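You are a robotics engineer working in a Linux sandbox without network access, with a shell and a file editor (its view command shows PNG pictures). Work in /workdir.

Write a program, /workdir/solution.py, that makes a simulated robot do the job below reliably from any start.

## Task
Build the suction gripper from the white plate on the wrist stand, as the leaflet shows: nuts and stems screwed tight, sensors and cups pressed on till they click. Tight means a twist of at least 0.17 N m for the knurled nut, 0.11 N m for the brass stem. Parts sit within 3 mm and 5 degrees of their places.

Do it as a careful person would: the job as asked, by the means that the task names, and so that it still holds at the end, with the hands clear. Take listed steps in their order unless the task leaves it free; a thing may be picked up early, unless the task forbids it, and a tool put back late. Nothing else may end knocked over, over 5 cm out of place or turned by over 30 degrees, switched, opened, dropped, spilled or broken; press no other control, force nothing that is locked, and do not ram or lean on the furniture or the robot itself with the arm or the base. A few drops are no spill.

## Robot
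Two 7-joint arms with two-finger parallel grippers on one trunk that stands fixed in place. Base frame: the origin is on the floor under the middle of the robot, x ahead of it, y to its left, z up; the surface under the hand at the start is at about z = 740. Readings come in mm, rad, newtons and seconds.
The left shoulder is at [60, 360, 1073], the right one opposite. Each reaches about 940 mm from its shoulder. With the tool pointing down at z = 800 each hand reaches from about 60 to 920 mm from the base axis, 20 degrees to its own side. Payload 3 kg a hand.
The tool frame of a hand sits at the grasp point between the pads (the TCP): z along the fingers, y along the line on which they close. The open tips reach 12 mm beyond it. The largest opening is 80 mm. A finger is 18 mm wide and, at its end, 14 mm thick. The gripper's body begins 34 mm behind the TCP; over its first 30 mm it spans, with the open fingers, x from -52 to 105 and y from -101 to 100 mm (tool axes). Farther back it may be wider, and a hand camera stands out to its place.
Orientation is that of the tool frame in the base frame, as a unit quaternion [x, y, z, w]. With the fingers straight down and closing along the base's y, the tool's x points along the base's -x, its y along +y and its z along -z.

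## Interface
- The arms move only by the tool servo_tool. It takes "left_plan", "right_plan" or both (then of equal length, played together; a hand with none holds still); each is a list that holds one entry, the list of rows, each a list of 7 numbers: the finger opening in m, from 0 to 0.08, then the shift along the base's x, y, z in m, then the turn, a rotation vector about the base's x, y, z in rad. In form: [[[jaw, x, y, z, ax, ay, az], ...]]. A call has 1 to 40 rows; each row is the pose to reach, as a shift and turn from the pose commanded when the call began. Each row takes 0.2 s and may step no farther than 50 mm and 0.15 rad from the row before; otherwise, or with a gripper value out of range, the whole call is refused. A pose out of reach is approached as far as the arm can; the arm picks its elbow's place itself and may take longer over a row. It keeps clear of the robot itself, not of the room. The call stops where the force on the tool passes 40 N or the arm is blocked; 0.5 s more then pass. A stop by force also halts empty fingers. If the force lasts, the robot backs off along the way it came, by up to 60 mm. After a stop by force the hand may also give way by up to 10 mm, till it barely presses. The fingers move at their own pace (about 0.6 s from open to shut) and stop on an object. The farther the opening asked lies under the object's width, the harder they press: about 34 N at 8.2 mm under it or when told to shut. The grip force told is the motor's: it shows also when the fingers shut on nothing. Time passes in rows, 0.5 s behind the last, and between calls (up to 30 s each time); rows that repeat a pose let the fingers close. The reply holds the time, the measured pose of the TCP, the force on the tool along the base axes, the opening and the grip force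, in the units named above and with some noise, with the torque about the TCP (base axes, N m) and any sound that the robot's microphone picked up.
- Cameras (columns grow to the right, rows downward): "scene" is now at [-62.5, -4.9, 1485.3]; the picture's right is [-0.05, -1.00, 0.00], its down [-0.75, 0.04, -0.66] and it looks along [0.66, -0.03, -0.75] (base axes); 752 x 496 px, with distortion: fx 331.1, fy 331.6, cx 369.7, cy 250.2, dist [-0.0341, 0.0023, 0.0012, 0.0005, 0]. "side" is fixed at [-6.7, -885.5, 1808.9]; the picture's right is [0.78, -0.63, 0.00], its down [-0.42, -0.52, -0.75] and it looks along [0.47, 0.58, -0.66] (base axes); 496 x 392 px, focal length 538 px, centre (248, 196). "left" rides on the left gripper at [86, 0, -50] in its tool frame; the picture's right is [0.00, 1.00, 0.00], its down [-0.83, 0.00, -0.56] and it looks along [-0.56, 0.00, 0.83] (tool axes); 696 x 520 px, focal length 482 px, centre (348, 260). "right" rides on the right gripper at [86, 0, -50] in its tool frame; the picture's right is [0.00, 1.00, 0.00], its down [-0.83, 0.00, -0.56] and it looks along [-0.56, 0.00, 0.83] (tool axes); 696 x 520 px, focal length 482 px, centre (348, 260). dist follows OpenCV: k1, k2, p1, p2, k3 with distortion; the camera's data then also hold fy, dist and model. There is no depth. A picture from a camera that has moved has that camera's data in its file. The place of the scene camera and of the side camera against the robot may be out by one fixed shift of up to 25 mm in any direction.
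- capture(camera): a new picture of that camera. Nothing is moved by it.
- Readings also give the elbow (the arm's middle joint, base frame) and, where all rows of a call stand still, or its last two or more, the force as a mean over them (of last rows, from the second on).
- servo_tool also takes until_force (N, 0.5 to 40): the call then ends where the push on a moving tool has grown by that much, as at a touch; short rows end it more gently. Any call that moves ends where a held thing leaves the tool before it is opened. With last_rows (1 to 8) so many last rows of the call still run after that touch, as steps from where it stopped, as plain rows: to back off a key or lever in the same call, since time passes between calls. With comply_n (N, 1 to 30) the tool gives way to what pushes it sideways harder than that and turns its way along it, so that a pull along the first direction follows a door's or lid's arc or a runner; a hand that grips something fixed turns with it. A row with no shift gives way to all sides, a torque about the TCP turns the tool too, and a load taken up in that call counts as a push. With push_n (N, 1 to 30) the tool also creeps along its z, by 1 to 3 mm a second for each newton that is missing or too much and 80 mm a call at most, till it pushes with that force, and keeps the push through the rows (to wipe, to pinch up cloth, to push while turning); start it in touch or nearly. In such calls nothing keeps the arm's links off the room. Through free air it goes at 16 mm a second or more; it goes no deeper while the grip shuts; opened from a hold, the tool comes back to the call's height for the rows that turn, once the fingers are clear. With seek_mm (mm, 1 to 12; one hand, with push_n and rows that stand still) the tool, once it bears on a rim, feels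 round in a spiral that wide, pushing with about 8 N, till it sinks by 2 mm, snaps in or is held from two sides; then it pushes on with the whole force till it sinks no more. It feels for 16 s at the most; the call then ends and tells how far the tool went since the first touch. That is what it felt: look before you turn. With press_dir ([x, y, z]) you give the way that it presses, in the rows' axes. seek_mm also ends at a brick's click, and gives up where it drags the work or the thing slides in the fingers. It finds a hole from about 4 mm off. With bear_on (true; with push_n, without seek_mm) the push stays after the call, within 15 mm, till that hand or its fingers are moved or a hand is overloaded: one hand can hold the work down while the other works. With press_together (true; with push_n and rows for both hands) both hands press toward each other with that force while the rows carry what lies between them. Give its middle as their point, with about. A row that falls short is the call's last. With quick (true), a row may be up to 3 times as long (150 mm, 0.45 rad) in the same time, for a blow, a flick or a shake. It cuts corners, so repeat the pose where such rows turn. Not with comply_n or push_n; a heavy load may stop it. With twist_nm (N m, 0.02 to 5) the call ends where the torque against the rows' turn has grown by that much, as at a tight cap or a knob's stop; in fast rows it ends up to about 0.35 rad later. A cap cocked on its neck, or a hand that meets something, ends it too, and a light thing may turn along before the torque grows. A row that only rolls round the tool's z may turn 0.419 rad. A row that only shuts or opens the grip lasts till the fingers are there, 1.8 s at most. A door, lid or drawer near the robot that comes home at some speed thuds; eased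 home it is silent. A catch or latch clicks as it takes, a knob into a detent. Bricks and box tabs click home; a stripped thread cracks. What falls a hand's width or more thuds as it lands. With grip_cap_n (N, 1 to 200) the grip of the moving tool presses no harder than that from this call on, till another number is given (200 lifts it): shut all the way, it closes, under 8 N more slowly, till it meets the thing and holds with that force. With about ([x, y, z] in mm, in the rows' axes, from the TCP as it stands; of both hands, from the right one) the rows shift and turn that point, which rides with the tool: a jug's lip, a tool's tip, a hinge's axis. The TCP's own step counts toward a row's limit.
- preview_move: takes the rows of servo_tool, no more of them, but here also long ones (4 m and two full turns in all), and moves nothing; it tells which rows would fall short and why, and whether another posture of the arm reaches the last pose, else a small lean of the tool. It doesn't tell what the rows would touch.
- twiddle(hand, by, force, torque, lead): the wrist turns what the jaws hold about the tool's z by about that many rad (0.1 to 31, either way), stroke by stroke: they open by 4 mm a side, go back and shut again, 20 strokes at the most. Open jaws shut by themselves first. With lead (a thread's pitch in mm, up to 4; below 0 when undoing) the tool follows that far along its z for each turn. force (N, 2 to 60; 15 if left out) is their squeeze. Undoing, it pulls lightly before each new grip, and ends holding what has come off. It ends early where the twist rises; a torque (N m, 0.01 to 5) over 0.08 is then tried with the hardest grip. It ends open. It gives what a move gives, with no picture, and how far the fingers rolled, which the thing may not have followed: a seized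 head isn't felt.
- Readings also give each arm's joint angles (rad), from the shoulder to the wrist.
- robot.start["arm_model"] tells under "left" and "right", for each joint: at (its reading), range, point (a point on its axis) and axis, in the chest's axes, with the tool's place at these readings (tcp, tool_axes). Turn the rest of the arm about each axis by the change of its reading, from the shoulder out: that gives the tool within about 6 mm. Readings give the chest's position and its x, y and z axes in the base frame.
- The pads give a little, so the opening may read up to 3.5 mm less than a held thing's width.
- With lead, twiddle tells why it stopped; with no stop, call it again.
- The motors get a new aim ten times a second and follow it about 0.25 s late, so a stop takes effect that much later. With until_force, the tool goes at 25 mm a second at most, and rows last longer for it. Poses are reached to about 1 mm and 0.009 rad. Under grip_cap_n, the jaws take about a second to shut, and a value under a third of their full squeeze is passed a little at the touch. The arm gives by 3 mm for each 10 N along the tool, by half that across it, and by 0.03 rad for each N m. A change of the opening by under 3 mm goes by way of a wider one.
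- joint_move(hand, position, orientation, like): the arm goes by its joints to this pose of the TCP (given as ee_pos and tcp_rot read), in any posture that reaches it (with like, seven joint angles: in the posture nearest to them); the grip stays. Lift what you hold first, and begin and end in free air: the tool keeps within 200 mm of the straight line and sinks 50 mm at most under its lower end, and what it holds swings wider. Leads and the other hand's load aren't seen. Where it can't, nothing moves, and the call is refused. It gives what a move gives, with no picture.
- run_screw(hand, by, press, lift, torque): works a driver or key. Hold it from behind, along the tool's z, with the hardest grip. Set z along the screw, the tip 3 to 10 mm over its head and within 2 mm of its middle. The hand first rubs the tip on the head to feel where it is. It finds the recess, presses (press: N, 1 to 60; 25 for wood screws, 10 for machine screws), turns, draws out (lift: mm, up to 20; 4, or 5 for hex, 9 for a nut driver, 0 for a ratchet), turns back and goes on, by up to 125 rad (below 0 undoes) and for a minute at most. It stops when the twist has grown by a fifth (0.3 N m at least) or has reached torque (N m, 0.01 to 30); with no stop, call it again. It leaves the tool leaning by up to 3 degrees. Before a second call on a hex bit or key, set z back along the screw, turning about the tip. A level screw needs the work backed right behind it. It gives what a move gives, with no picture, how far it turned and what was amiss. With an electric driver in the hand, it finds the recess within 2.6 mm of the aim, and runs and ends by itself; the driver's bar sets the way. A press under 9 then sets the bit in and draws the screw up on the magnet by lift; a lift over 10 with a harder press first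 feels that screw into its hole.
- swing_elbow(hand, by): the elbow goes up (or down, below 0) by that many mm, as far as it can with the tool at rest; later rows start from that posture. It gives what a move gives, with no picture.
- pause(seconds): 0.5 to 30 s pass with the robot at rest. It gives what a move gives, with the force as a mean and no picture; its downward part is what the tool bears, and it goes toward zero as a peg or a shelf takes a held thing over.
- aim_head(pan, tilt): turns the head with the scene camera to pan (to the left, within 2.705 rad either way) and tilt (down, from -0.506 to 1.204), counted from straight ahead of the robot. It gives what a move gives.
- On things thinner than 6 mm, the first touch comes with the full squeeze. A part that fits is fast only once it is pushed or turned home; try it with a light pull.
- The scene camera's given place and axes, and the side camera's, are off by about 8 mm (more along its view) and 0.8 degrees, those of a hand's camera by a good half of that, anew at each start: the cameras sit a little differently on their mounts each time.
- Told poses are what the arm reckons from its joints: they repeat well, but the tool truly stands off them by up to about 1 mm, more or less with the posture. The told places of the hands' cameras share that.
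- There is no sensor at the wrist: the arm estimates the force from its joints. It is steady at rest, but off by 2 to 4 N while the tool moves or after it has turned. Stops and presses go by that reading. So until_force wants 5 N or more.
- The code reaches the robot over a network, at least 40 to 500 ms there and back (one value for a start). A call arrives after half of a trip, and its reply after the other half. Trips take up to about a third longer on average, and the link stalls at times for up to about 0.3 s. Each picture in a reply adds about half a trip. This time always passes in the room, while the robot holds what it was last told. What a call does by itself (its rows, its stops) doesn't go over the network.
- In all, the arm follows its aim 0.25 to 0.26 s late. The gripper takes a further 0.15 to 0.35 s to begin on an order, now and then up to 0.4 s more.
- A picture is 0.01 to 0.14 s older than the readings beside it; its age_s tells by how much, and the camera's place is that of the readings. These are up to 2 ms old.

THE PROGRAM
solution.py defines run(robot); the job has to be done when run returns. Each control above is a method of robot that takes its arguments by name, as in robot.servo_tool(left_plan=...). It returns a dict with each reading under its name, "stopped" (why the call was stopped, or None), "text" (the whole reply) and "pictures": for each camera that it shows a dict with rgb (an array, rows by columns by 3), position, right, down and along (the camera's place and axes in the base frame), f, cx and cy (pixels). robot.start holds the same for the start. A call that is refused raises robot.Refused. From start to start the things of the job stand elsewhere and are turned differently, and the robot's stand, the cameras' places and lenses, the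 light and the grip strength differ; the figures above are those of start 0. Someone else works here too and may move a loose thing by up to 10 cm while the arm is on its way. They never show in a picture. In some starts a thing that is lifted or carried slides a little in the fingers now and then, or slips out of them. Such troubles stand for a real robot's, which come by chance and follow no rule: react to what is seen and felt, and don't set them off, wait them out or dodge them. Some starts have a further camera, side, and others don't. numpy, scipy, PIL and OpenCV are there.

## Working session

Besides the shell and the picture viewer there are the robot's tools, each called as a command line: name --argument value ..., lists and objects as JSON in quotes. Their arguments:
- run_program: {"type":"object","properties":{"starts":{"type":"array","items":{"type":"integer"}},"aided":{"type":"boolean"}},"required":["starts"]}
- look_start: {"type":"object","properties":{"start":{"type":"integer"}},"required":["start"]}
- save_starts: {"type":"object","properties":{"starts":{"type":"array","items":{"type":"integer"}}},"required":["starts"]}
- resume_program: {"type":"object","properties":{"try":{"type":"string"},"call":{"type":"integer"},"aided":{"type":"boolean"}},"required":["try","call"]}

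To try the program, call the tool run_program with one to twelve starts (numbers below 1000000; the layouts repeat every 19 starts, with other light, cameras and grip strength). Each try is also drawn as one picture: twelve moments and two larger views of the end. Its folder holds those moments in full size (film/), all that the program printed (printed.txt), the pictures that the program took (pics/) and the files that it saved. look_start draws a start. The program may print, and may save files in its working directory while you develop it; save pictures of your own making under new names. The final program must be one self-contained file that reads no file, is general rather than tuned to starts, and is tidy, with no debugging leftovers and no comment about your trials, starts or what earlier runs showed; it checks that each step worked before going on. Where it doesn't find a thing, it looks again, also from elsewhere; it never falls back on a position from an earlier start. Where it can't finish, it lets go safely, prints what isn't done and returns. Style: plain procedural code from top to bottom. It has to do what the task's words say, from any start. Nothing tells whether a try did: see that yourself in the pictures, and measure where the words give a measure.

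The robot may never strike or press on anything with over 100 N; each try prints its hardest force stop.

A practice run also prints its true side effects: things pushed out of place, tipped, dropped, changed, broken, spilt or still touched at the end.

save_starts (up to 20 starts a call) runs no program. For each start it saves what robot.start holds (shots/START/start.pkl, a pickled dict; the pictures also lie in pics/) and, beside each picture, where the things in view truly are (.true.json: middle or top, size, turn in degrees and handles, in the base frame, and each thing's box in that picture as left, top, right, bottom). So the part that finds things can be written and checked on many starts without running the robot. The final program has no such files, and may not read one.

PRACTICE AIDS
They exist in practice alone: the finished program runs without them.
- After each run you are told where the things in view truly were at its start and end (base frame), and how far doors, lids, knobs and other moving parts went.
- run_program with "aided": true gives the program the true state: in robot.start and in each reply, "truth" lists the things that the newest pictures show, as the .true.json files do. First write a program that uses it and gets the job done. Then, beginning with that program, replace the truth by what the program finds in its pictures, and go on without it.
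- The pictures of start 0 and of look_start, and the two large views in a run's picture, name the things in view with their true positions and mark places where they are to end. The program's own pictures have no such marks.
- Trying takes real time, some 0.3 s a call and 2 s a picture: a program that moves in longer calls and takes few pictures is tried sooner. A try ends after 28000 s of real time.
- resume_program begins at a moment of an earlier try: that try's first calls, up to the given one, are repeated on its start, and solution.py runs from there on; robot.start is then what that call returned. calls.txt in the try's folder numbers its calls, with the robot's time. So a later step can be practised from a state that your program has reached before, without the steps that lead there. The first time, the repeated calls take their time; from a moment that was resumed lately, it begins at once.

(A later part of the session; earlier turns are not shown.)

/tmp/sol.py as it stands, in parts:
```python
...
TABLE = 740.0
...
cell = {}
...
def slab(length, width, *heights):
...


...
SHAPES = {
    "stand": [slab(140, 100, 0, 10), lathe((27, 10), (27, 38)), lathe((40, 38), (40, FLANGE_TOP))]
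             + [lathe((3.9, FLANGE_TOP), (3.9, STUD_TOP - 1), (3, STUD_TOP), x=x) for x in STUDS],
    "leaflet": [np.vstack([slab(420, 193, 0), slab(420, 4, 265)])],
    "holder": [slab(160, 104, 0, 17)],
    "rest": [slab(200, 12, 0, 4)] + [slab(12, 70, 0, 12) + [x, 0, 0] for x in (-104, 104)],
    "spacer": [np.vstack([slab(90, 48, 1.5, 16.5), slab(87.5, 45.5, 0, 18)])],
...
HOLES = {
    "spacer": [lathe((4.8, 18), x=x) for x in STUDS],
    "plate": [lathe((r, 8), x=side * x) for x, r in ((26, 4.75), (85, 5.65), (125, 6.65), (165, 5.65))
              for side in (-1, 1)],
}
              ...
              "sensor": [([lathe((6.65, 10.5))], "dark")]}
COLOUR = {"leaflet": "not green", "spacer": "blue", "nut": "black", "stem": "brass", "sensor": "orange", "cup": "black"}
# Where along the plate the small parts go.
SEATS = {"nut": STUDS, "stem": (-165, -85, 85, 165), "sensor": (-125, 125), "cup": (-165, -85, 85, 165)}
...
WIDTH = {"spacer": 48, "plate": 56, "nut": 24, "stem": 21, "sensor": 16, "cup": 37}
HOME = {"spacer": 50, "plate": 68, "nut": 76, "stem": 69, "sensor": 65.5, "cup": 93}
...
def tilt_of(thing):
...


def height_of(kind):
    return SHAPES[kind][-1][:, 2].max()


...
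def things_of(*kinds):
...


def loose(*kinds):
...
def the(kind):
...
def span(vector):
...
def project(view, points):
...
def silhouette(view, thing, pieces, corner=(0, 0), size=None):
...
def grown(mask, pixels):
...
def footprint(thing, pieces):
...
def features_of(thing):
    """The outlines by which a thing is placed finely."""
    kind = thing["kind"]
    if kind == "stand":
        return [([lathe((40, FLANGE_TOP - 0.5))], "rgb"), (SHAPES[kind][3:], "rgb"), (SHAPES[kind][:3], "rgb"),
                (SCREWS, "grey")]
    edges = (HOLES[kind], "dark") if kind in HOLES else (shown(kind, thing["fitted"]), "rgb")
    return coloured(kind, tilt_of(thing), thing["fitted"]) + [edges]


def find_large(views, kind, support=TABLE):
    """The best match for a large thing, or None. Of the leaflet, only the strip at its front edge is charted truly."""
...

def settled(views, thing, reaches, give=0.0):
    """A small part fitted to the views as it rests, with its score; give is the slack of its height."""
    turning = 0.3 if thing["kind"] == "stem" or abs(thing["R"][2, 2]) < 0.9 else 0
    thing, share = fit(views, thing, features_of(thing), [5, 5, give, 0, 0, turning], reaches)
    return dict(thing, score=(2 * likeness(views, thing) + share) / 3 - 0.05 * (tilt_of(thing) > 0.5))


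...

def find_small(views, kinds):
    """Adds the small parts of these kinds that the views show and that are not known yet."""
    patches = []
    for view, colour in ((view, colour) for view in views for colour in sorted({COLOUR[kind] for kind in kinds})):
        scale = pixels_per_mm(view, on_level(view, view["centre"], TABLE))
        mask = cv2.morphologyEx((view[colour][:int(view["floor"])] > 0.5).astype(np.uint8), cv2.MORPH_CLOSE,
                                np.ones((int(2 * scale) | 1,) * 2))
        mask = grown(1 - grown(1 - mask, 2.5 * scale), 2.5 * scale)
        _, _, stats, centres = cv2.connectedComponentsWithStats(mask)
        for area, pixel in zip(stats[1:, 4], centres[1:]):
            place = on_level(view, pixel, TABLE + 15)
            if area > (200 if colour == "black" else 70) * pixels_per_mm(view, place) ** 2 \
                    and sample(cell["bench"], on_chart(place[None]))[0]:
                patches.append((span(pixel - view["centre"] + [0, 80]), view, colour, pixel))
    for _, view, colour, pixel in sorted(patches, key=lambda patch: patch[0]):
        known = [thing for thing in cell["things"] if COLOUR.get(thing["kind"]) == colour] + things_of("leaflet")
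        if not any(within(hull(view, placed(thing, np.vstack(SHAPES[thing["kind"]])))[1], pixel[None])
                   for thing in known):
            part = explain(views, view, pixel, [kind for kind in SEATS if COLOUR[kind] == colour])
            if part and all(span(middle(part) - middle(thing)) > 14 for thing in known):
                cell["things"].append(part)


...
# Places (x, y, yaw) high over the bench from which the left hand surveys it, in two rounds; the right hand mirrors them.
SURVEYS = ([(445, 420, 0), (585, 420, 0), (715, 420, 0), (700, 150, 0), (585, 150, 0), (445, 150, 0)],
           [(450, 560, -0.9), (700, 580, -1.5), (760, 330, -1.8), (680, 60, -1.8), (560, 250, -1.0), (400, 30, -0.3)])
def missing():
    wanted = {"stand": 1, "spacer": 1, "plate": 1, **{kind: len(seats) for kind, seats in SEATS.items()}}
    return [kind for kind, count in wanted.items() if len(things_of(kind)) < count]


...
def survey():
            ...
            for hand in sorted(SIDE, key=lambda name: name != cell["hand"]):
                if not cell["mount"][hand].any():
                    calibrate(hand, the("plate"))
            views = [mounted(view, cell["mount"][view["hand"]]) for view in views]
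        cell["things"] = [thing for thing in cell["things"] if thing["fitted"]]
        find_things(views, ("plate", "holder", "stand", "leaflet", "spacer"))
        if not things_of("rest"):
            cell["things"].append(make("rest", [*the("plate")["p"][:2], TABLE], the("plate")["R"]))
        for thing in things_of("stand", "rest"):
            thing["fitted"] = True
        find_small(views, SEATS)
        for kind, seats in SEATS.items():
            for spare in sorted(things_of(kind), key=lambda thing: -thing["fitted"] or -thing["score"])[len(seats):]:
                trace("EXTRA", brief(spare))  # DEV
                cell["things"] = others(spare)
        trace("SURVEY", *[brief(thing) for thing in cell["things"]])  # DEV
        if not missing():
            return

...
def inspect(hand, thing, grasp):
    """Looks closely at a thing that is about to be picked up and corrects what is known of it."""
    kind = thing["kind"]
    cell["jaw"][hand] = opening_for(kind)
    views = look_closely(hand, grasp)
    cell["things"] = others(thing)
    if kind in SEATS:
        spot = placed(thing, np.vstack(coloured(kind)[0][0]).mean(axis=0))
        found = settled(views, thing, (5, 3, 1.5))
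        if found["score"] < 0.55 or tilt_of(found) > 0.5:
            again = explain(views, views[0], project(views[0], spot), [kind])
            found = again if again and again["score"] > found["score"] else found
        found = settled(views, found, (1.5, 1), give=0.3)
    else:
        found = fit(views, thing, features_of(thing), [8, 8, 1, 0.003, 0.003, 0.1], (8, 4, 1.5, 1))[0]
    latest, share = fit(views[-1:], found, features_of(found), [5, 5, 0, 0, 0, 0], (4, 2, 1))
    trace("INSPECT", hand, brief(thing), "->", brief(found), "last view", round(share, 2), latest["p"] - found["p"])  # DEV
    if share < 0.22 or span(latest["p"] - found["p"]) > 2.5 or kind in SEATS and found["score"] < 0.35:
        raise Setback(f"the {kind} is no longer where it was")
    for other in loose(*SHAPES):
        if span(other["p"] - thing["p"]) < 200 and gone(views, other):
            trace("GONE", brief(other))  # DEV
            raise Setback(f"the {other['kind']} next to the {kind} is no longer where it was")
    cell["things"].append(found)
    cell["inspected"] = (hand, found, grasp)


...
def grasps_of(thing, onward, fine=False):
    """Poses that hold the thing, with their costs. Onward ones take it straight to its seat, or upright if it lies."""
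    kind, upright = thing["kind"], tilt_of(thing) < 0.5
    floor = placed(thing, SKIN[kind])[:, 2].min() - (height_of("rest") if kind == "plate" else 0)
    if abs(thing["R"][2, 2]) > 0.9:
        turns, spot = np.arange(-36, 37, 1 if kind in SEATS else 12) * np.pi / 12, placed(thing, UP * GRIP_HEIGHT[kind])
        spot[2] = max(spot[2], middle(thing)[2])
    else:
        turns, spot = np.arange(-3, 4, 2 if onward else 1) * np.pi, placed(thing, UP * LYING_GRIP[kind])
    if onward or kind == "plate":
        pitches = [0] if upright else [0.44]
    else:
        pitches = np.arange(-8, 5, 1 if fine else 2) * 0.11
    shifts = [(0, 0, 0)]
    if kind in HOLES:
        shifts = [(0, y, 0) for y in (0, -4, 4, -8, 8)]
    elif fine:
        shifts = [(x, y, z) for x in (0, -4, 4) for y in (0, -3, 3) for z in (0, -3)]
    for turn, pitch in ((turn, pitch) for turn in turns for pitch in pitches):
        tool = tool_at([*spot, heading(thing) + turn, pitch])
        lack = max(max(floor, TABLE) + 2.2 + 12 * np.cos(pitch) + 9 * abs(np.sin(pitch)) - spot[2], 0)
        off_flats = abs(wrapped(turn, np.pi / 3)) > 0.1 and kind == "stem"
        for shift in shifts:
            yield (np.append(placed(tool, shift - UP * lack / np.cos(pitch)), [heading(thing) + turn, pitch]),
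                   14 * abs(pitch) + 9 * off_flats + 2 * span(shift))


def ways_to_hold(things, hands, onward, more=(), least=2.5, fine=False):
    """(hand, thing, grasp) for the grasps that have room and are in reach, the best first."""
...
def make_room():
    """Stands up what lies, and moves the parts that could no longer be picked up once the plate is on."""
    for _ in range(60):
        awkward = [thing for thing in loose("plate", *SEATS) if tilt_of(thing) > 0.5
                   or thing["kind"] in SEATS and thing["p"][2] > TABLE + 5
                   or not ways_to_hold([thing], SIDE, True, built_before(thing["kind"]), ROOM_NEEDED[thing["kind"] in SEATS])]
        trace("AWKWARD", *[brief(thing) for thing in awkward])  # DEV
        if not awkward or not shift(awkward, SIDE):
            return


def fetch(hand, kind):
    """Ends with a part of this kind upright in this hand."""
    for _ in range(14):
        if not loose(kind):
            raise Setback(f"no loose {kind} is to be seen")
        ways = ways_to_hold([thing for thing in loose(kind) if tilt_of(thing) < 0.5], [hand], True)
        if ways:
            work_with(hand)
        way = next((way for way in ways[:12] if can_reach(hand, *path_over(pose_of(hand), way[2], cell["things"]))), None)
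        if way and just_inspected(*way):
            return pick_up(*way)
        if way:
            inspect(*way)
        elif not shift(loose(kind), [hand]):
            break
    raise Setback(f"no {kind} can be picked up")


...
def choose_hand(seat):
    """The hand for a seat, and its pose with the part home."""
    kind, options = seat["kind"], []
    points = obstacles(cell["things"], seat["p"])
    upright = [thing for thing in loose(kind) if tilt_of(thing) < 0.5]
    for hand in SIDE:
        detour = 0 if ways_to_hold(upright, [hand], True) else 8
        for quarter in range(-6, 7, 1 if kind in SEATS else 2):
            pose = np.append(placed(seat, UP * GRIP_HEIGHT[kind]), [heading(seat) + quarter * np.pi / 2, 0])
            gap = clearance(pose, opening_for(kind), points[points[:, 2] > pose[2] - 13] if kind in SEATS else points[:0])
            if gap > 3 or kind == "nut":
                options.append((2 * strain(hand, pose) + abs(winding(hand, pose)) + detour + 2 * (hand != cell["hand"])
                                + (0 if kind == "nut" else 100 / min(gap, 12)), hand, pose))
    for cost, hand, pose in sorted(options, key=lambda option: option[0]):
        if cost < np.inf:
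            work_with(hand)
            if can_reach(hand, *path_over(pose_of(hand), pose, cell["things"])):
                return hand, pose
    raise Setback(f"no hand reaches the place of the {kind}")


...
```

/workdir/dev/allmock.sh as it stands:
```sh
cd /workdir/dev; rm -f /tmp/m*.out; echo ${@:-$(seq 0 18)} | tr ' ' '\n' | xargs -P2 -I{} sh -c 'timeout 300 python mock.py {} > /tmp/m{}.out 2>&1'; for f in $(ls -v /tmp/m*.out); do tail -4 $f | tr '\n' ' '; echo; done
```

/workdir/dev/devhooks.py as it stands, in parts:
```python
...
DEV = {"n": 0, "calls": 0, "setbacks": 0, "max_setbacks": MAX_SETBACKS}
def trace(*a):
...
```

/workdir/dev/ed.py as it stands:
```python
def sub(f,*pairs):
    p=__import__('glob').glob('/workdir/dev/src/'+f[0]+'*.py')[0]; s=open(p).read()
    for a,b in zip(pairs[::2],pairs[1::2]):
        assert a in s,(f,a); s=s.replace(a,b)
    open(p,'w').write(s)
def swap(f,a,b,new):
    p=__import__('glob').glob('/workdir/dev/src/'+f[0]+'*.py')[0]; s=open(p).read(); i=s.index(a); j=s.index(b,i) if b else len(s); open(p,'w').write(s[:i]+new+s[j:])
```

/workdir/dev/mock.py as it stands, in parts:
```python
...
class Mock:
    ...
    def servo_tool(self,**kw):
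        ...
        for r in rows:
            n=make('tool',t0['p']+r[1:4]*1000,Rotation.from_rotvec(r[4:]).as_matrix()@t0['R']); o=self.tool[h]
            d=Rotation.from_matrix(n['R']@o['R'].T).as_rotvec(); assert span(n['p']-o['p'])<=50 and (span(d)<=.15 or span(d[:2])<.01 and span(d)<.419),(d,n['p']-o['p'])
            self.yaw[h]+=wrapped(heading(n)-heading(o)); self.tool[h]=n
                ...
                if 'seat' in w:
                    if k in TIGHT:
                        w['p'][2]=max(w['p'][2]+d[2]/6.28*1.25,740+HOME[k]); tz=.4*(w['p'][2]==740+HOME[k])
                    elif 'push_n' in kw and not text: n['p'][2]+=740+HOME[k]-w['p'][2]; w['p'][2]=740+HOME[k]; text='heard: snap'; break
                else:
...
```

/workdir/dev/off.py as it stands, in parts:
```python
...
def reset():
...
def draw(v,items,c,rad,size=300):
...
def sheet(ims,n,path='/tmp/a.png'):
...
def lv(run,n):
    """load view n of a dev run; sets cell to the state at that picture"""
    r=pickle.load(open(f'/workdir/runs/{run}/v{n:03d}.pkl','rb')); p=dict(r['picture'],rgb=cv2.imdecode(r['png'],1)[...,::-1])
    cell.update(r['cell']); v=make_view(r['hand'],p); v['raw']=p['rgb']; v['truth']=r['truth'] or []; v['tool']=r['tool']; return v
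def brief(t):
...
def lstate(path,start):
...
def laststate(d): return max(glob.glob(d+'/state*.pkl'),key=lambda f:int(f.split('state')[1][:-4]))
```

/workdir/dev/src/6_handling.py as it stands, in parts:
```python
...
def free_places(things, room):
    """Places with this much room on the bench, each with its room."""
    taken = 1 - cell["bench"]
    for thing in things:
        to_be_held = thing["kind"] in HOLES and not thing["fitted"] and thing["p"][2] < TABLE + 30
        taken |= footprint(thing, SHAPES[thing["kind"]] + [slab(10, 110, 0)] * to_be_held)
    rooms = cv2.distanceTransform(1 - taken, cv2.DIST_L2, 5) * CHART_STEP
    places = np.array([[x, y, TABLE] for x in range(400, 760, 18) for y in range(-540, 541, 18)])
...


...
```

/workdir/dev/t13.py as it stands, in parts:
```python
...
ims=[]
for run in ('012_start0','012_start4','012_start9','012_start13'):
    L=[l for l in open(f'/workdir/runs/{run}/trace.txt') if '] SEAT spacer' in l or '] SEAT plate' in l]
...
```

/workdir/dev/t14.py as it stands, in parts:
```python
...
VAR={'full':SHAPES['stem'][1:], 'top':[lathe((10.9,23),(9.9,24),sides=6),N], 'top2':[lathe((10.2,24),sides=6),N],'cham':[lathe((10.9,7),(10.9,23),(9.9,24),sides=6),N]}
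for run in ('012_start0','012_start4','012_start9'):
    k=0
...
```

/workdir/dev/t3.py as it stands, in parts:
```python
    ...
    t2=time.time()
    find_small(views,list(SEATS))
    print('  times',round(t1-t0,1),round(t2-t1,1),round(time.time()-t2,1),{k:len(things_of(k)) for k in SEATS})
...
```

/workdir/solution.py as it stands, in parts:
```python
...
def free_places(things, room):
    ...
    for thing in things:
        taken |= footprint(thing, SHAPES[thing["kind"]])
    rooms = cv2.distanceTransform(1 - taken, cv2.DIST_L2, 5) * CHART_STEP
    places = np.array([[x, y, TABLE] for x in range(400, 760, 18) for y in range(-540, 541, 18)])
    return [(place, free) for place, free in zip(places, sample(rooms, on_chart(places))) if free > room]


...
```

View /tmp/a.png

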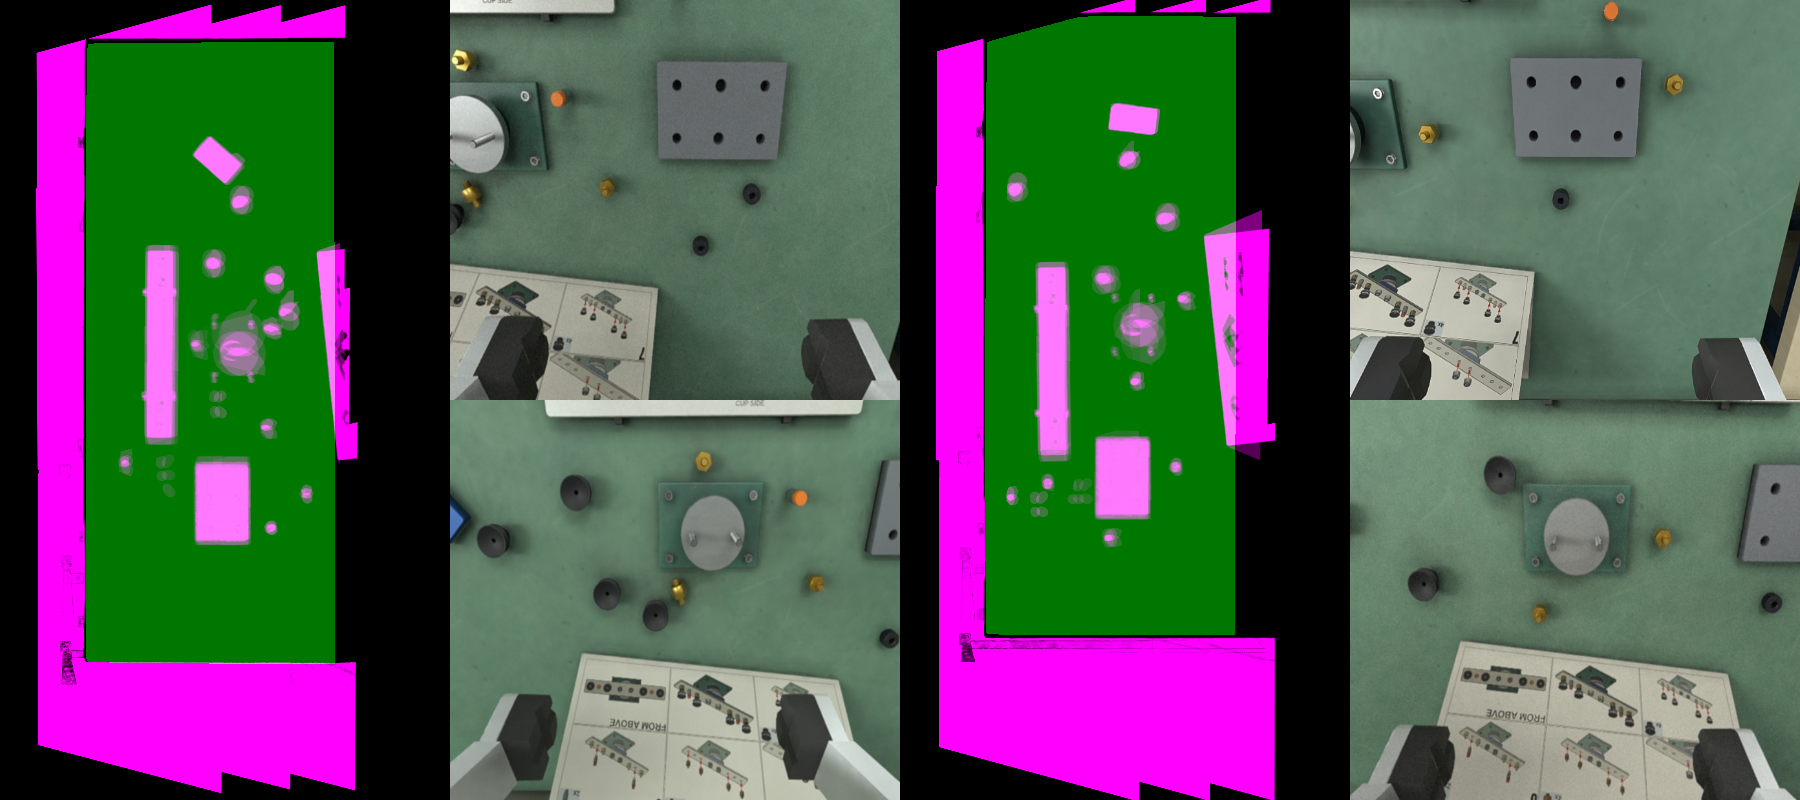

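```bash
cd /workdir/dev; grep -n 'SURVEY\|EXTRA' ../runs/012_start*/trace.txt | cut -c1-130; cat > t17.py <<'EOF'
exec(open('off.py').read())
ims=[]
for run,n in (('012_start13',95),('012_start0',115)):
    reset(); lstate(laststate('/workdir/runs/'+run),0); V=[lv(run,k) for k in range(n-11,n+1)]
    r=the('rest'); COLOUR['rest']='black'; f=find_large(V,'rest'); print(brief(r),brief(f))
    V.sort(key=lambda v:span(project(v,r['p'])-[348,200]))
    ims+=[draw(v,[(f or r,SHAPES['rest'])],r['p']+[50,0,0],170,600) for v in V[:2]]
sheet(ims,2)
EOF
python t17.py
```

```text
../runs/012_start0/trace.txt:26:[43 76s p20] SURVEY plate(521.2,-100.1,752.0 y90.1 t0 s0.92) holder(641.0,204.3,740.0 y89.8 t0 s0.
../runs/012_start0/trace.txt:735:[657 1162s p115] EXTRA nut(527.9,-170.4,751.5 y-179.1 t90 s0.41)
../runs/012_start0/trace.txt:736:[657 1162s p115] SURVEY stand(660.9,-100.3,740.0 y90.4 t0 s0.91) rest(521.2,-100.1,740.0 y90.1 t0
../runs/012_start0/trace.txt:780:[694 1227s p129] EXTRA nut(527.8,-170.7,751.5 y-179.8 t90 s0.41)
../runs/012_start0/trace.txt:781:[694 1227s p129] EXTRA nut(527.7,-188.0,751.5 y179.0 t90 s0.40)
../runs/012_start0/trace.txt:782:[694 1227s p129] SURVEY stand(660.9,-100.3,740.0 y90.4 t0 s0.91) rest(521.2,-100.1,740.0 y90.1 t0
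../runs/012_start13/trace.txt:26:[43 71s p20] SURVEY plate(543.2,-87.8,752.0 y95.1 t0 s0.86) holder(690.2,254.2,740.0 y89.9 t0 s0.
../runs/012_start13/trace.txt:83:[84 130s p34] SURVEY stand(710.1,-51.0,740.0 y89.9 t0 s0.89) rest(543.2,-87.8,740.0 y95.1 t0 s0.0
../runs/012_start13/trace.txt:266:[233 344s p65] SURVEY stand(710.1,-51.0,740.0 y89.9 t0 s0.89) rest(543.2,-87.8,740.0 y95.1 t0 s0
../runs/012_start4/trace.txt:26:[43 72s p20] SURVEY plate(512.8,-78.0,752.0 y90.3 t0 s0.90) holder(646.1,314.0,740.0 y78.2 t0 s0.8
../runs/012_start4/trace.txt:277:[251 373s p64] SURVEY stand(660.6,-0.0,740.0 y90.4 t0 s0.89) rest(512.8,-78.0,740.0 y90.3 t0 s0.0
../runs/012_start4/trace.txt:588:[528 833s p110] SURVEY stand(660.6,-0.0,740.0 y90.4 t0 s0.89) rest(512.8,-78.0,740.0 y90.3 t0 s0.
../runs/012_start9/trace.txt:26:[43 81s p20] SURVEY plate(519.9,57.3,752.0 y90.0 t0 s0.91) holder(640.2,354.5,740.0 y89.8 t0 s0.89
../runs/012_start9/trace.txt:235:[214 370s p56] SURVEY stand(660.3,49.2,740.0 y90.0 t0 s0.89) rest(519.9,57.3,740.0 y90.0 t0 s0.00
../runs/012_start9/trace.txt:550:[501 909s p103] SURVEY stand(660.3,49.2,740.0 y90.0 t0 s0.89) rest(519.9,57.3,740.0 y90.0 t0 s0.0Traceback (most recent call last):
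  File "/workdir/dev/t17.py", line 4, in <module>
    reset(); lstate(laststate('/workdir/runs/'+run),0); V=[lv(run,k) for k in range(n-11,n+1)]
                                                           ~~^^^^^^^
  File "<string>", line 25, in lv
FileNotFoundError: [Errno 2] No such file or directory: '/workdir/runs/012_start13/v084.pkl'
```

View /tmp/a.png

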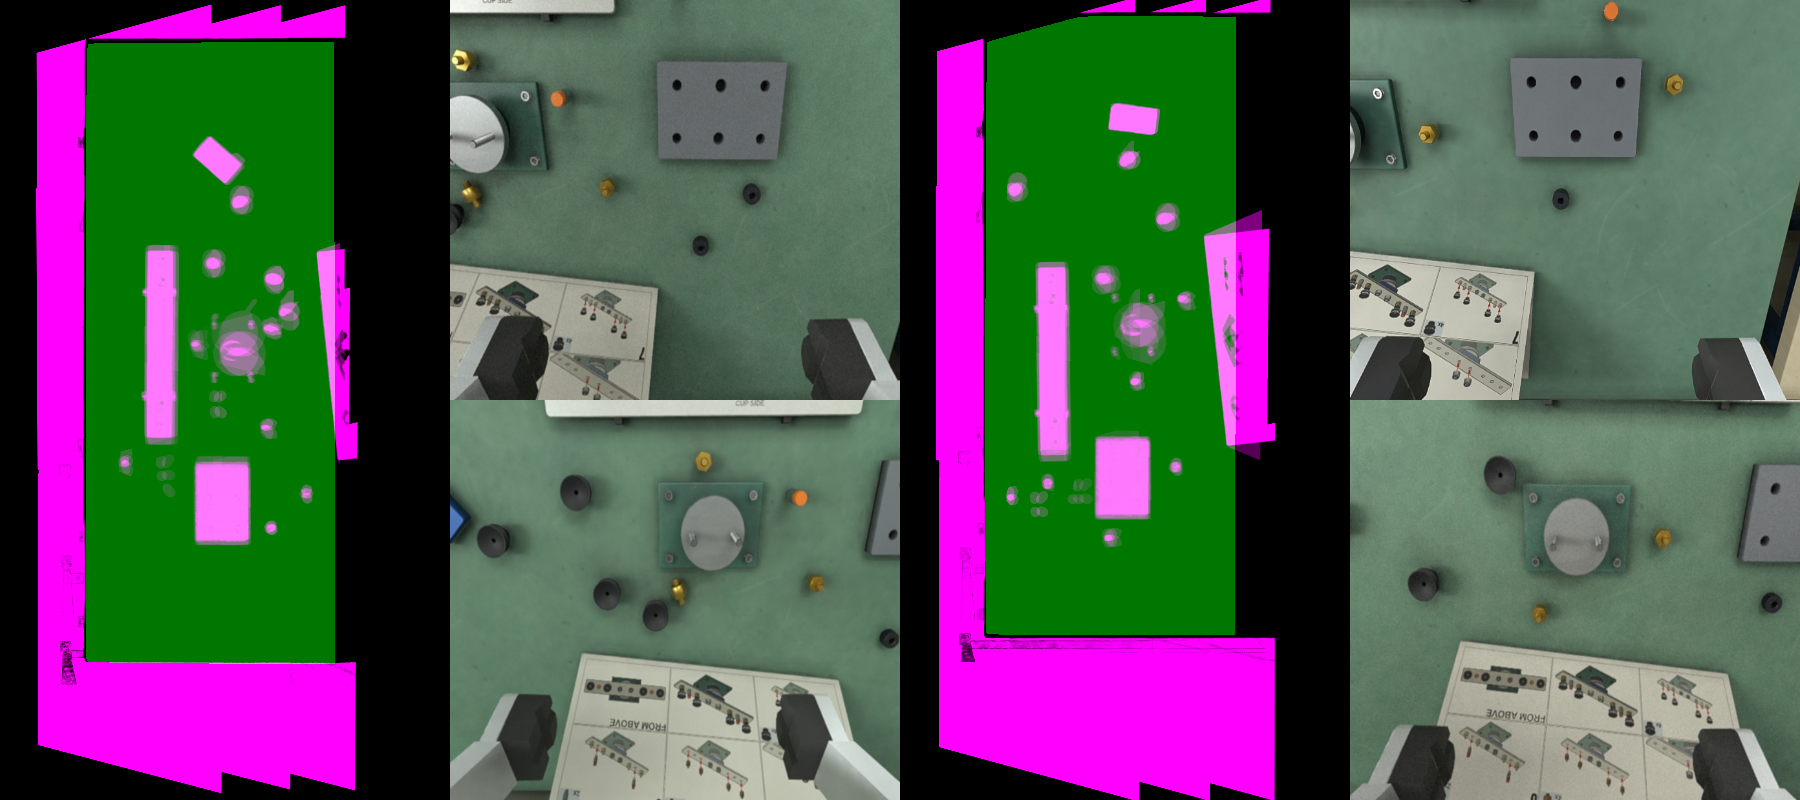

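```bash
cd /workdir/dev; sed -i "s/('012_start13',95)/('012_start9',103)/; s/170,600/150,480/; s/sheet(ims,2)/sheet(ims[:3],3)/" t17.py; python t17.py
```

```text
rest(519.9,57.3,740.0 y90.0 t0 s0.00) rest(519.7,57.2,740.0 y90.0 t0 s0.83)
rest(521.2,-100.1,740.0 y90.1 t0 s0.00) rest(521.0,-100.1,740.0 y90.2 t0 s0.87)
```

View /tmp/a.png

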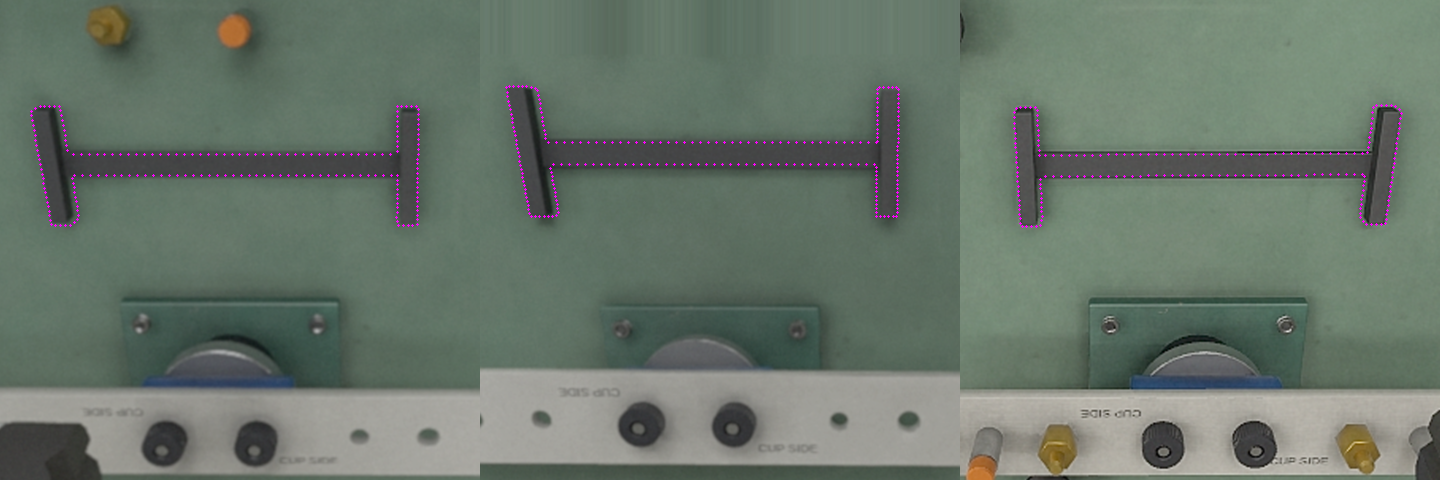

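```bash
cd /workdir/dev; cat > /tmp/e.py <<'EOF'
from ed import *
sub('1','slab(200, 12, 0, 4)','slab(200, 14, 0, 4)',
'''COLOUR = {"leaflet": "not green", "spacer": "blue", "nut": "black", "stem": "brass", "sensor": "orange", "cup": "black"}''',
'''COLOUR = {"leaflet": "not green", "rest": "black", "spacer": "blue", "nut": "black", "stem": "brass",
          "sensor": "orange", "cup": "black"}''',
'''def height_of(''','''def upright(thing):
    return tilt_of(thing) < 0.12


def height_of(''')
sub('3','''def settled(views, thing, reaches, give=0.0):
    """A small part fitted to the views as it rests, with its score; give is the slack of its height."""''',
'''def settled(views, thing, reaches, give=0.0, lean=0.0):
    """A small part fitted to the views as it rests, with its score; give and lean: the slack of height and tilt."""''',
'[5, 5, give, 0, 0, turning]','[5, 5, give, lean, lean, turning]',
'''        mask = grown(1 - grown(1 - mask, 2.5 * scale), 2.5 * scale)
''','''        for thing in things_of("rest", "stand") if colour == "black" else []:
            pieces = SHAPES["rest"] if thing["kind"] == "rest" else SHAPES["stand"][1:2]
            mask &= 1 - grown(silhouette(view, thing, pieces), scale)[:len(mask)]
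        mask = grown(1 - grown(1 - mask, 2.5 * scale), 2.5 * scale)
''',
'''        known = [thing for thing in cell["things"] if COLOUR.get(thing["kind"]) == colour] + things_of("leaflet")
''','''        known = [thing for thing in things_of(*SEATS) if COLOUR[thing["kind"]] == colour] + things_of("leaflet")
''',
'''def find_small(views, kinds):
    """Adds the small parts of these kinds that the views show and that are not known yet."""''','''def find_small(views):
    """Adds the small parts that the views show and that are not known yet."""''',
'for colour in sorted({COLOUR[kind] for kind in kinds})):','for colour in ("black", "brass", "orange")):')
sub('5','(715, 420, 0), (700, 150, 0)','(750, 420, 0), (740, 150, 0)','(585, 420, 0)','(595, 420, 0)','(585, 150, 0)','(595, 150, 0)',
'''    wanted = {"stand": 1, "spacer": 1, "plate": 1, **{kind: len(seats) for kind, seats in SEATS.items()}}
    return [kind for kind, count in wanted.items() if len(things_of(kind)) < count]''',
'''    return [kind for kind in SHAPES if len(things_of(kind)) < len(SEATS.get(kind, [0]))]''',
'find_small(views, SEATS)','find_small(views)',
'''        for thing in things_of("stand", "rest"):
''','''        elif not loose("plate"):
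            the("rest").update(find_large(views, "rest") or {})
        for thing in things_of("stand", "rest"):
''',
'''        found = settled(views, found, (1.5, 1), give=0.3)
''','''        leaning = settled(views, found, (4, 3, 2, 1.5, 1), give=4, lean=0.3)
        found = settled(views, found, (1.5, 1), give=0.3)
        trace("  leaning", brief(leaning), "flat", brief(found))  # DEV
        found = leaning if leaning["score"] > found["score"] + 0.07 else found
''')
sub('6','''    kind, upright = thing["kind"], tilt_of(thing) < 0.5
''','''    kind = thing["kind"]
''','[0] if upright else [0.44]','[0] if tilt_of(thing) < 0.5 else [0.44]',
'''loose("plate", *SEATS) if tilt_of(thing) > 0.5''','''loose("plate", *SEATS) if not upright(thing)''',
'ways_to_hold([thing for thing in loose(kind) if tilt_of(thing) < 0.5], [hand], True)','ways_to_hold(filter(upright, loose(kind)), [hand], True)')
sub('7','''    upright = [thing for thing in loose(kind) if tilt_of(thing) < 0.5]
''','','ways_to_hold(upright, [hand], True)','ways_to_hold(filter(upright, loose(kind)), [hand], True)')
s=open('mock.py').read()
s=s.replace("tz=.4*(w['p'][2]==740+HOME[k])","tz=.4*(w['p'][2]==740+HOME[k]); self.open[h]=WIDTH[k]-2+5*tz*abs(np.sin(4*self.yaw[h]))")
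s=s.replace("elif 'push_n' in kw and not text:","elif 'until_force' in kw and not text: stop='touch';")
open('mock.py','w').write(s)
EOF
PYTHONPATH=. python /tmp/e.py; sed -i 's/find_small(views,list(SEATS))/find_small(views)/' t3.py; bash allmock.sh 4 17 14 16
```

```text
  File "/tmp/mock4/sol.py", line 972, in free_places     taken |= footprint(thing, SHAPES[thing["kind"]] + [slab(10, 110, 0)] * to_be_held)                                                       ~~~~~~~~~~~~~~~~~~~^~~~~~~~~~~~ TypeError: can't multiply sequence by non-int of type 'numpy.bool' 
  File "/tmp/mock14/sol.py", line 972, in free_places     taken |= footprint(thing, SHAPES[thing["kind"]] + [slab(10, 110, 0)] * to_be_held)                                                       ~~~~~~~~~~~~~~~~~~~^~~~~~~~~~~~ TypeError: can't multiply sequence by non-int of type 'numpy.bool' 
  File "/tmp/mock16/sol.py", line 972, in free_places     taken |= footprint(thing, SHAPES[thing["kind"]] + [slab(10, 110, 0)] * to_be_held)                                                       ~~~~~~~~~~~~~~~~~~~^~~~~~~~~~~~ TypeError: can't multiply sequence by non-int of type 'numpy.bool' 
  File "/tmp/mock17/sol.py", line 972, in free_places     taken |= footprint(thing, SHAPES[thing["kind"]] + [slab(10, 110, 0)] * to_be_held)                                                       ~~~~~~~~~~~~~~~~~~~^~~~~~~~~~~~ TypeError: can't multiply sequence by non-int of type 'numpy.bool' 
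```

```bash
cd /workdir/dev; cat > /tmp/e.py <<'EOF'
from ed import *
sub('6','''        to_be_held = thing["kind"] in HOLES and not thing["fitted"] and thing["p"][2] < TABLE + 30
        taken |= footprint(thing, SHAPES[thing["kind"]] + [slab(10, 110, 0)] * to_be_held)
''','''        taken |= footprint(thing, SHAPES[thing["kind"]])
        if thing["kind"] in HOLES and thing["p"][2] < TABLE + 30:
            taken |= footprint(thing, [slab(10, 110, 0)])
''','''"""Places with this much room on the bench, each with its room."""''','''"""Places on the bench, each with its room, that leave this much to the things and to fingers round them."""''')
EOF
PYTHONPATH=. python /tmp/e.py; bash allmock.sh 4 17 14 16
```

```text
The suction gripper is built. time 1123.9999999999986 calls 793 pictures 142 setbacks 0 4 worst gap 3.5 puts 8 cpu 107 
The suction gripper is built. time 1144.9999999999986 calls 807 pictures 154 setbacks 0 14 worst gap 3.4 puts 8 cpu 116 
The suction gripper is built. time 1096.999999999999 calls 766 pictures 139 setbacks 0 16 worst gap 3.7 puts 7 cpu 100 
The suction gripper is built. time 1203.599999999999 calls 877 pictures 154 setbacks 0 17 worst gap 3.5 puts 12 cpu 140 
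```

```bash
cd /workdir/dev; python build.py dev 5
```

```text
1455 lines
```

run_program --starts '[0,13,9,17]' --aided true

```text
start 0: the program ran to its end; ended at 1385 s after 837 calls; force stops 0; side effects: none; picture: runs/014_start0/film.png
truly, at the start (base frame, mm): spacer block middle [708.0, -378.0, 749.0], turned -37.0 degrees; white tool plate middle [520.0, -100.0, 756.0], turned -90.0 degrees; knurled nut middle [554.0, 322.0, 747.0], turned 35.0 degrees; knurled nut middle [431.0, -103.0, 747.0], turned 70.0 degrees; brass stem middle [588.0, 63.0, 757.0], turned 93.0 degrees; brass stem middle [731.0, 90.0, 757.0], turned -7.0 degrees; brass stem middle [443.0, 230.0, 757.0], turned 15.0 degrees; brass stem middle [769.0, -49.0, 757.0], turned -20.0 degrees; part sensor middle [750.0, -91.0, 762.0], turned -29.0 degrees; part sensor middle [734.0, 355.0, 762.0], turned -154.0 degrees; suction cup middle [644.0, -272.0, 755.0], turned -127.0 degrees; suction cup middle [514.0, -337.0, 755.0], turned 83.0 degrees; suction cup middle [754.0, -200.0, 755.0], turned -4.0 degrees; suction cup middle [796.0, -465.0, 755.0], turned -170.0 degrees; stem holder middle [640.0, 205.0, 748.0], turned -90.0 degrees; plate rest middle [520.0, -100.0, 746.0], turned -90.0 degrees
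truly, at the end (base frame, mm): spacer block middle [660.0, -101.0, 799.0], turned 90.0 degrees; white tool plate middle [660.0, -101.0, 812.0], turned -90.0 degrees; knurled nut middle [660.0, -74.0, 823.0], turned -83.0 degrees; knurled nut middle [660.0, -126.0, 823.0], turned 92.0 degrees; brass stem middle [660.0, -186.0, 826.0], turned 149.0 degrees; brass stem middle [660.0, -266.0, 826.0], turned 30.0 degrees; brass stem middle [661.0, -16.0, 826.0], turned 30.0 degrees; brass stem middle [661.0, 64.0, 826.0], turned -91.0 degrees; part sensor middle [660.0, -226.0, 828.0], turned 15.0 degrees; part sensor middle [661.0, 24.0, 828.0], turned 116.0 degrees; suction cup middle [660.0, -266.0, 847.0], turned -54.0 degrees; suction cup middle [660.0, -186.0, 847.0], turned 171.0 degrees; suction cup middle [661.0, 64.0, 847.0], turned -94.0 degrees; suction cup middle [661.0, -16.0, 847.0], turned -65.0 degrees
The suction gripper is built.
time 1384.5 calls 837 pictures 153 setbacks 0

start 13: the program ran to its end; ended at 1573 s after 1039 calls; force stops 0; side effects: none; picture: runs/014_start13/film.png
truly, at the start (base frame, mm): spacer block middle [738.0, -209.0, 749.0], turned -8.0 degrees; white tool plate middle [543.0, -87.0, 756.0], turned -85.0 degrees; knurled nut middle [565.0, 195.0, 747.0], turned -5.0 degrees; knurled nut middle [805.0, 75.0, 747.0], turned 144.0 degrees; brass stem middle [561.0, 252.0, 757.0], turned 104.0 degrees; brass stem middle [766.0, 386.0, 757.0], turned 121.0 degrees; brass stem middle [862.0, 198.0, 757.0], turned -172.0 degrees; brass stem middle [602.0, 150.0, 757.0], turned -2.0 degrees; part sensor middle [742.0, 113.0, 762.0], turned 65.0 degrees; part sensor middle [807.0, 165.0, 762.0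], turned 141.0 degrees; suction cup middle [828.0, -107.0, 755.0], turned -42.0 degrees; suction cup middle [512.0, -387.0, 755.0], turned -50.0 degrees; suction cup middle [631.0, -314.0, 755.0], turned 30.0 degrees; suction cup middle [821.0, -352.0, 755.0], turned -143.0 degrees; stem holder middle [690.0, 255.0, 748.0], turned -90.0 degrees; plate rest middle [543.0, -87.0, 746.0], turned -85.0 degrees
truly, at the end (base frame, mm): spacer block middle [710.0, -51.0, 799.0], turned 90.0 degrees; white tool plate middle [710.0, -50.0, 812.0], turned -91.0 degrees; knurled nut middle [710.0, -76.0, 823.0], turned -22.0 degrees; knurled nut middle [710.0, -24.0, 823.0], turned 161.0 degrees; brass stem middle [709.0, -135.0, 826.0], turned 149.0 degrees; brass stem middle [712.0, 115.0, 826.0], turned 29.0 degrees; brass stem middle [711.0, 35.0, 826.0], turned 90.0 degrees; brass stem middle [708.0, -215.0, 826.0], turned 90.0 degrees; part sensor middle [709.0, -175.0, 828.0], turned 154.0 degrees; part sensor middle [712.0, 75.0, 828.0], turned 57.0 degrees; suction cup middle [708.0, -215.0, 847.0], turned 17.0 degrees; suction cup middle [709.0, -135.0, 847.0], turned 40.0 degrees; suction cup middle [711.0, 35.0, 847.0], turned 0.0 degrees; suction cup middle [712.0, 115.0, 847.0], turned 126.0 degrees
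Setback with the stem: no stem can be picked up
The suction gripper is built.
time 1573.4 calls 1039 pictures 196 setbacks 1

start 9: the program ran to its end; ended at 1158 s after 635 calls; force stops 0; side effects: none; picture: runs/014_start9/film.png
truly, at the start (base frame, mm): spacer block middle [852.0, -281.0, 749.0], turned -173.0 degrees; white tool plate middle [520.0, 58.0, 756.0], turned -90.0 degrees; knurled nut middle [453.0, 159.0, 747.0], turned 149.0 degrees; knurled nut middle [743.0, 193.0, 747.0], turned -43.0 degrees; brass stem middle [628.0, 476.0, 757.0], turned -160.0 degrees; brass stem middle [404.0, 145.0, 757.0], turned -177.0 degrees; brass stem middle [607.0, 162.0, 757.0], turned -142.0 degrees; brass stem middle [791.0, 190.0, 757.0], turned -124.0 degrees; part sensor middle [660.0, 173.0, 762.0], turned -74.0 degrees; part sensor middle [772.0, 377.0, 762.0], turned 0.0 degrees; suction cup middle [424.0, -94.0, 755.0], turned -20.0 degrees; suction cup middle [661.0, -120.0, 755.0], turned 121.0 degrees; suction cup middle [531.0, -192.0, 755.0], turned 56.0 degrees; suction cup middle [563.0, -337.0, 755.0], turned 101.0 degrees; stem holder middle [640.0, 355.0, 748.0], turned -90.0 degrees; plate rest middle [520.0, 58.0, 746.0], turned -90.0 degrees
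truly, at the end (base frame, mm): spacer block middle [660.0, 51.0, 799.0], turned -91.0 degrees; white tool plate middle [660.0, 50.0, 812.0], turned -90.0 degrees; knurled nut middle [660.0, 76.0, 823.0], turned 41.0 degrees; knurled nut middle [660.0, 24.0, 823.0], turned -27.0 degrees; brass stem middle [459.0, 417.0, 749.0], turned -96.0 degrees; brass stem middle [660.0, -35.0, 826.0], turned -150.0 degrees; brass stem middle [660.0, -115.0, 826.0], turned -91.0 degrees; brass stem middle [418.0, 72.0, 757.0], turned -123.0 degrees; part sensor middle [436.0, -180.0, 762.0], turned -74.0 degrees; part sensor middle [772.0, 377.0, 762.0], turned 0.0 degrees; suction cup middle [424.0, -94.0, 755.0], turned -20.0 degrees; suction cup middle [436.0, -253.0, 755.0], turned 121.0 degrees; suction cup middle [531.0, -192.0, 755.0], turned 56.0 degrees; suction cup middle [563.0, -337.0, 755.0], turned 101.0 degrees; leaflet middle [931.0, 69.0, 873.0], turned -86.0 degrees; stem holder middle [640.0, 355.0, 748.0], turned -90.0 degrees
Setback with the spacer: the spacer is no longer where it was
Setback with the stem: the stem has slipped out of the fingers
Setback with the stem: the left arm fell short
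Setback with the stem: the left arm fell short
Setback with the stem: the left arm fell short
Setback with the stem: the left arm fell short
time 1157.6 calls 635 pictures 126 setbacks 6

start 17: the program ran to its end; ended at 1835 s after 1184 calls; force stops 0; side effects: none; picture: runs/014_start17/film.png
truly, at the start (base frame, mm): spacer block middle [682.0, -478.0, 749.0], turned -139.0 degrees; white tool plate middle [567.0, -113.0, 756.0], turned -90.0 degrees; knurled nut middle [787.0, 257.0, 747.0], turned 14.0 degrees; knurled nut middle [858.0, 187.0, 747.0], turned 156.0 degrees; brass stem middle [498.0, 124.0, 757.0], turned -36.0 degrees; brass stem middle [790.0, -142.0, 749.0], turned 109.0 degrees; brass stem middle [776.0, 55.0, 757.0], turned 43.0 degrees; brass stem middle [638.0, -111.0, 757.0], turned -163.0 degrees; part sensor middle [568.0, 151.0, 762.0], turned 162.0 degrees; part sensor middle [674.0, 8.0, 762.0], turned -1.0 degrees; suction cup middle [722.0, -393.0, 755.0], turned 86.0 degrees; suction cup middle [816.0, -176.0, 755.0], turned 76.0 degrees; suction cup middle [669.0, -275.0, 755.0], turned 14.0 degrees; suction cup middle [787.0, -244.0, 755.0], turned -117.0 degrees; stem holder middle [690.0, 205.0, 748.0], turned -90.0 degrees; plate rest middle [567.0, -113.0, 746.0], turned -90.0 degrees
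truly, at the end (base frame, mm): spacer block middle [710.0, -100.0, 799.0], turned -90.0 degrees; white tool plate middle [710.0, -100.0, 812.0], turned -90.0 degrees; knurled nut middle [710.0, -74.0, 823.0], turned 31.0 degrees; knurled nut middle [710.0, -126.0, 823.0], turned 118.0 degrees; brass stem middle [711.0, 65.0, 826.0], turned -150.0 degrees; brass stem middle [710.0, -185.0, 826.0], turned 90.0 degrees; brass stem middle [709.0, -265.0, 826.0], turned 31.0 degrees; brass stem middle [711.0, -15.0, 826.0], turned -31.0 degrees; part sensor middle [710.0, -225.0, 828.0], turned -152.0 degrees; part sensor middle [711.0, 25.0, 828.0], turned -78.0 degrees; suction cup middle [711.0, 65.0, 847.0], turned 71.0 degrees; suction cup middle [709.0, -265.0, 847.0], turned 90.0 degrees; suction cup middle [710.0, -185.0, 847.0], turned 91.0 degrees; suction cup middle [711.0, -15.0, 847.0], turned -56.0 degrees
Setback with the spacer: the stem has slipped out of the fingers
Setback with the spacer: the stem has slipped out of the fingers
Setback with the spacer: the stem has slipped out of the fingers
Setback with the nut: the nut has slipped out of the fingers
The suction gripper is built.
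time 1834.8 calls 1184 pictures 237 setbacks 4
```

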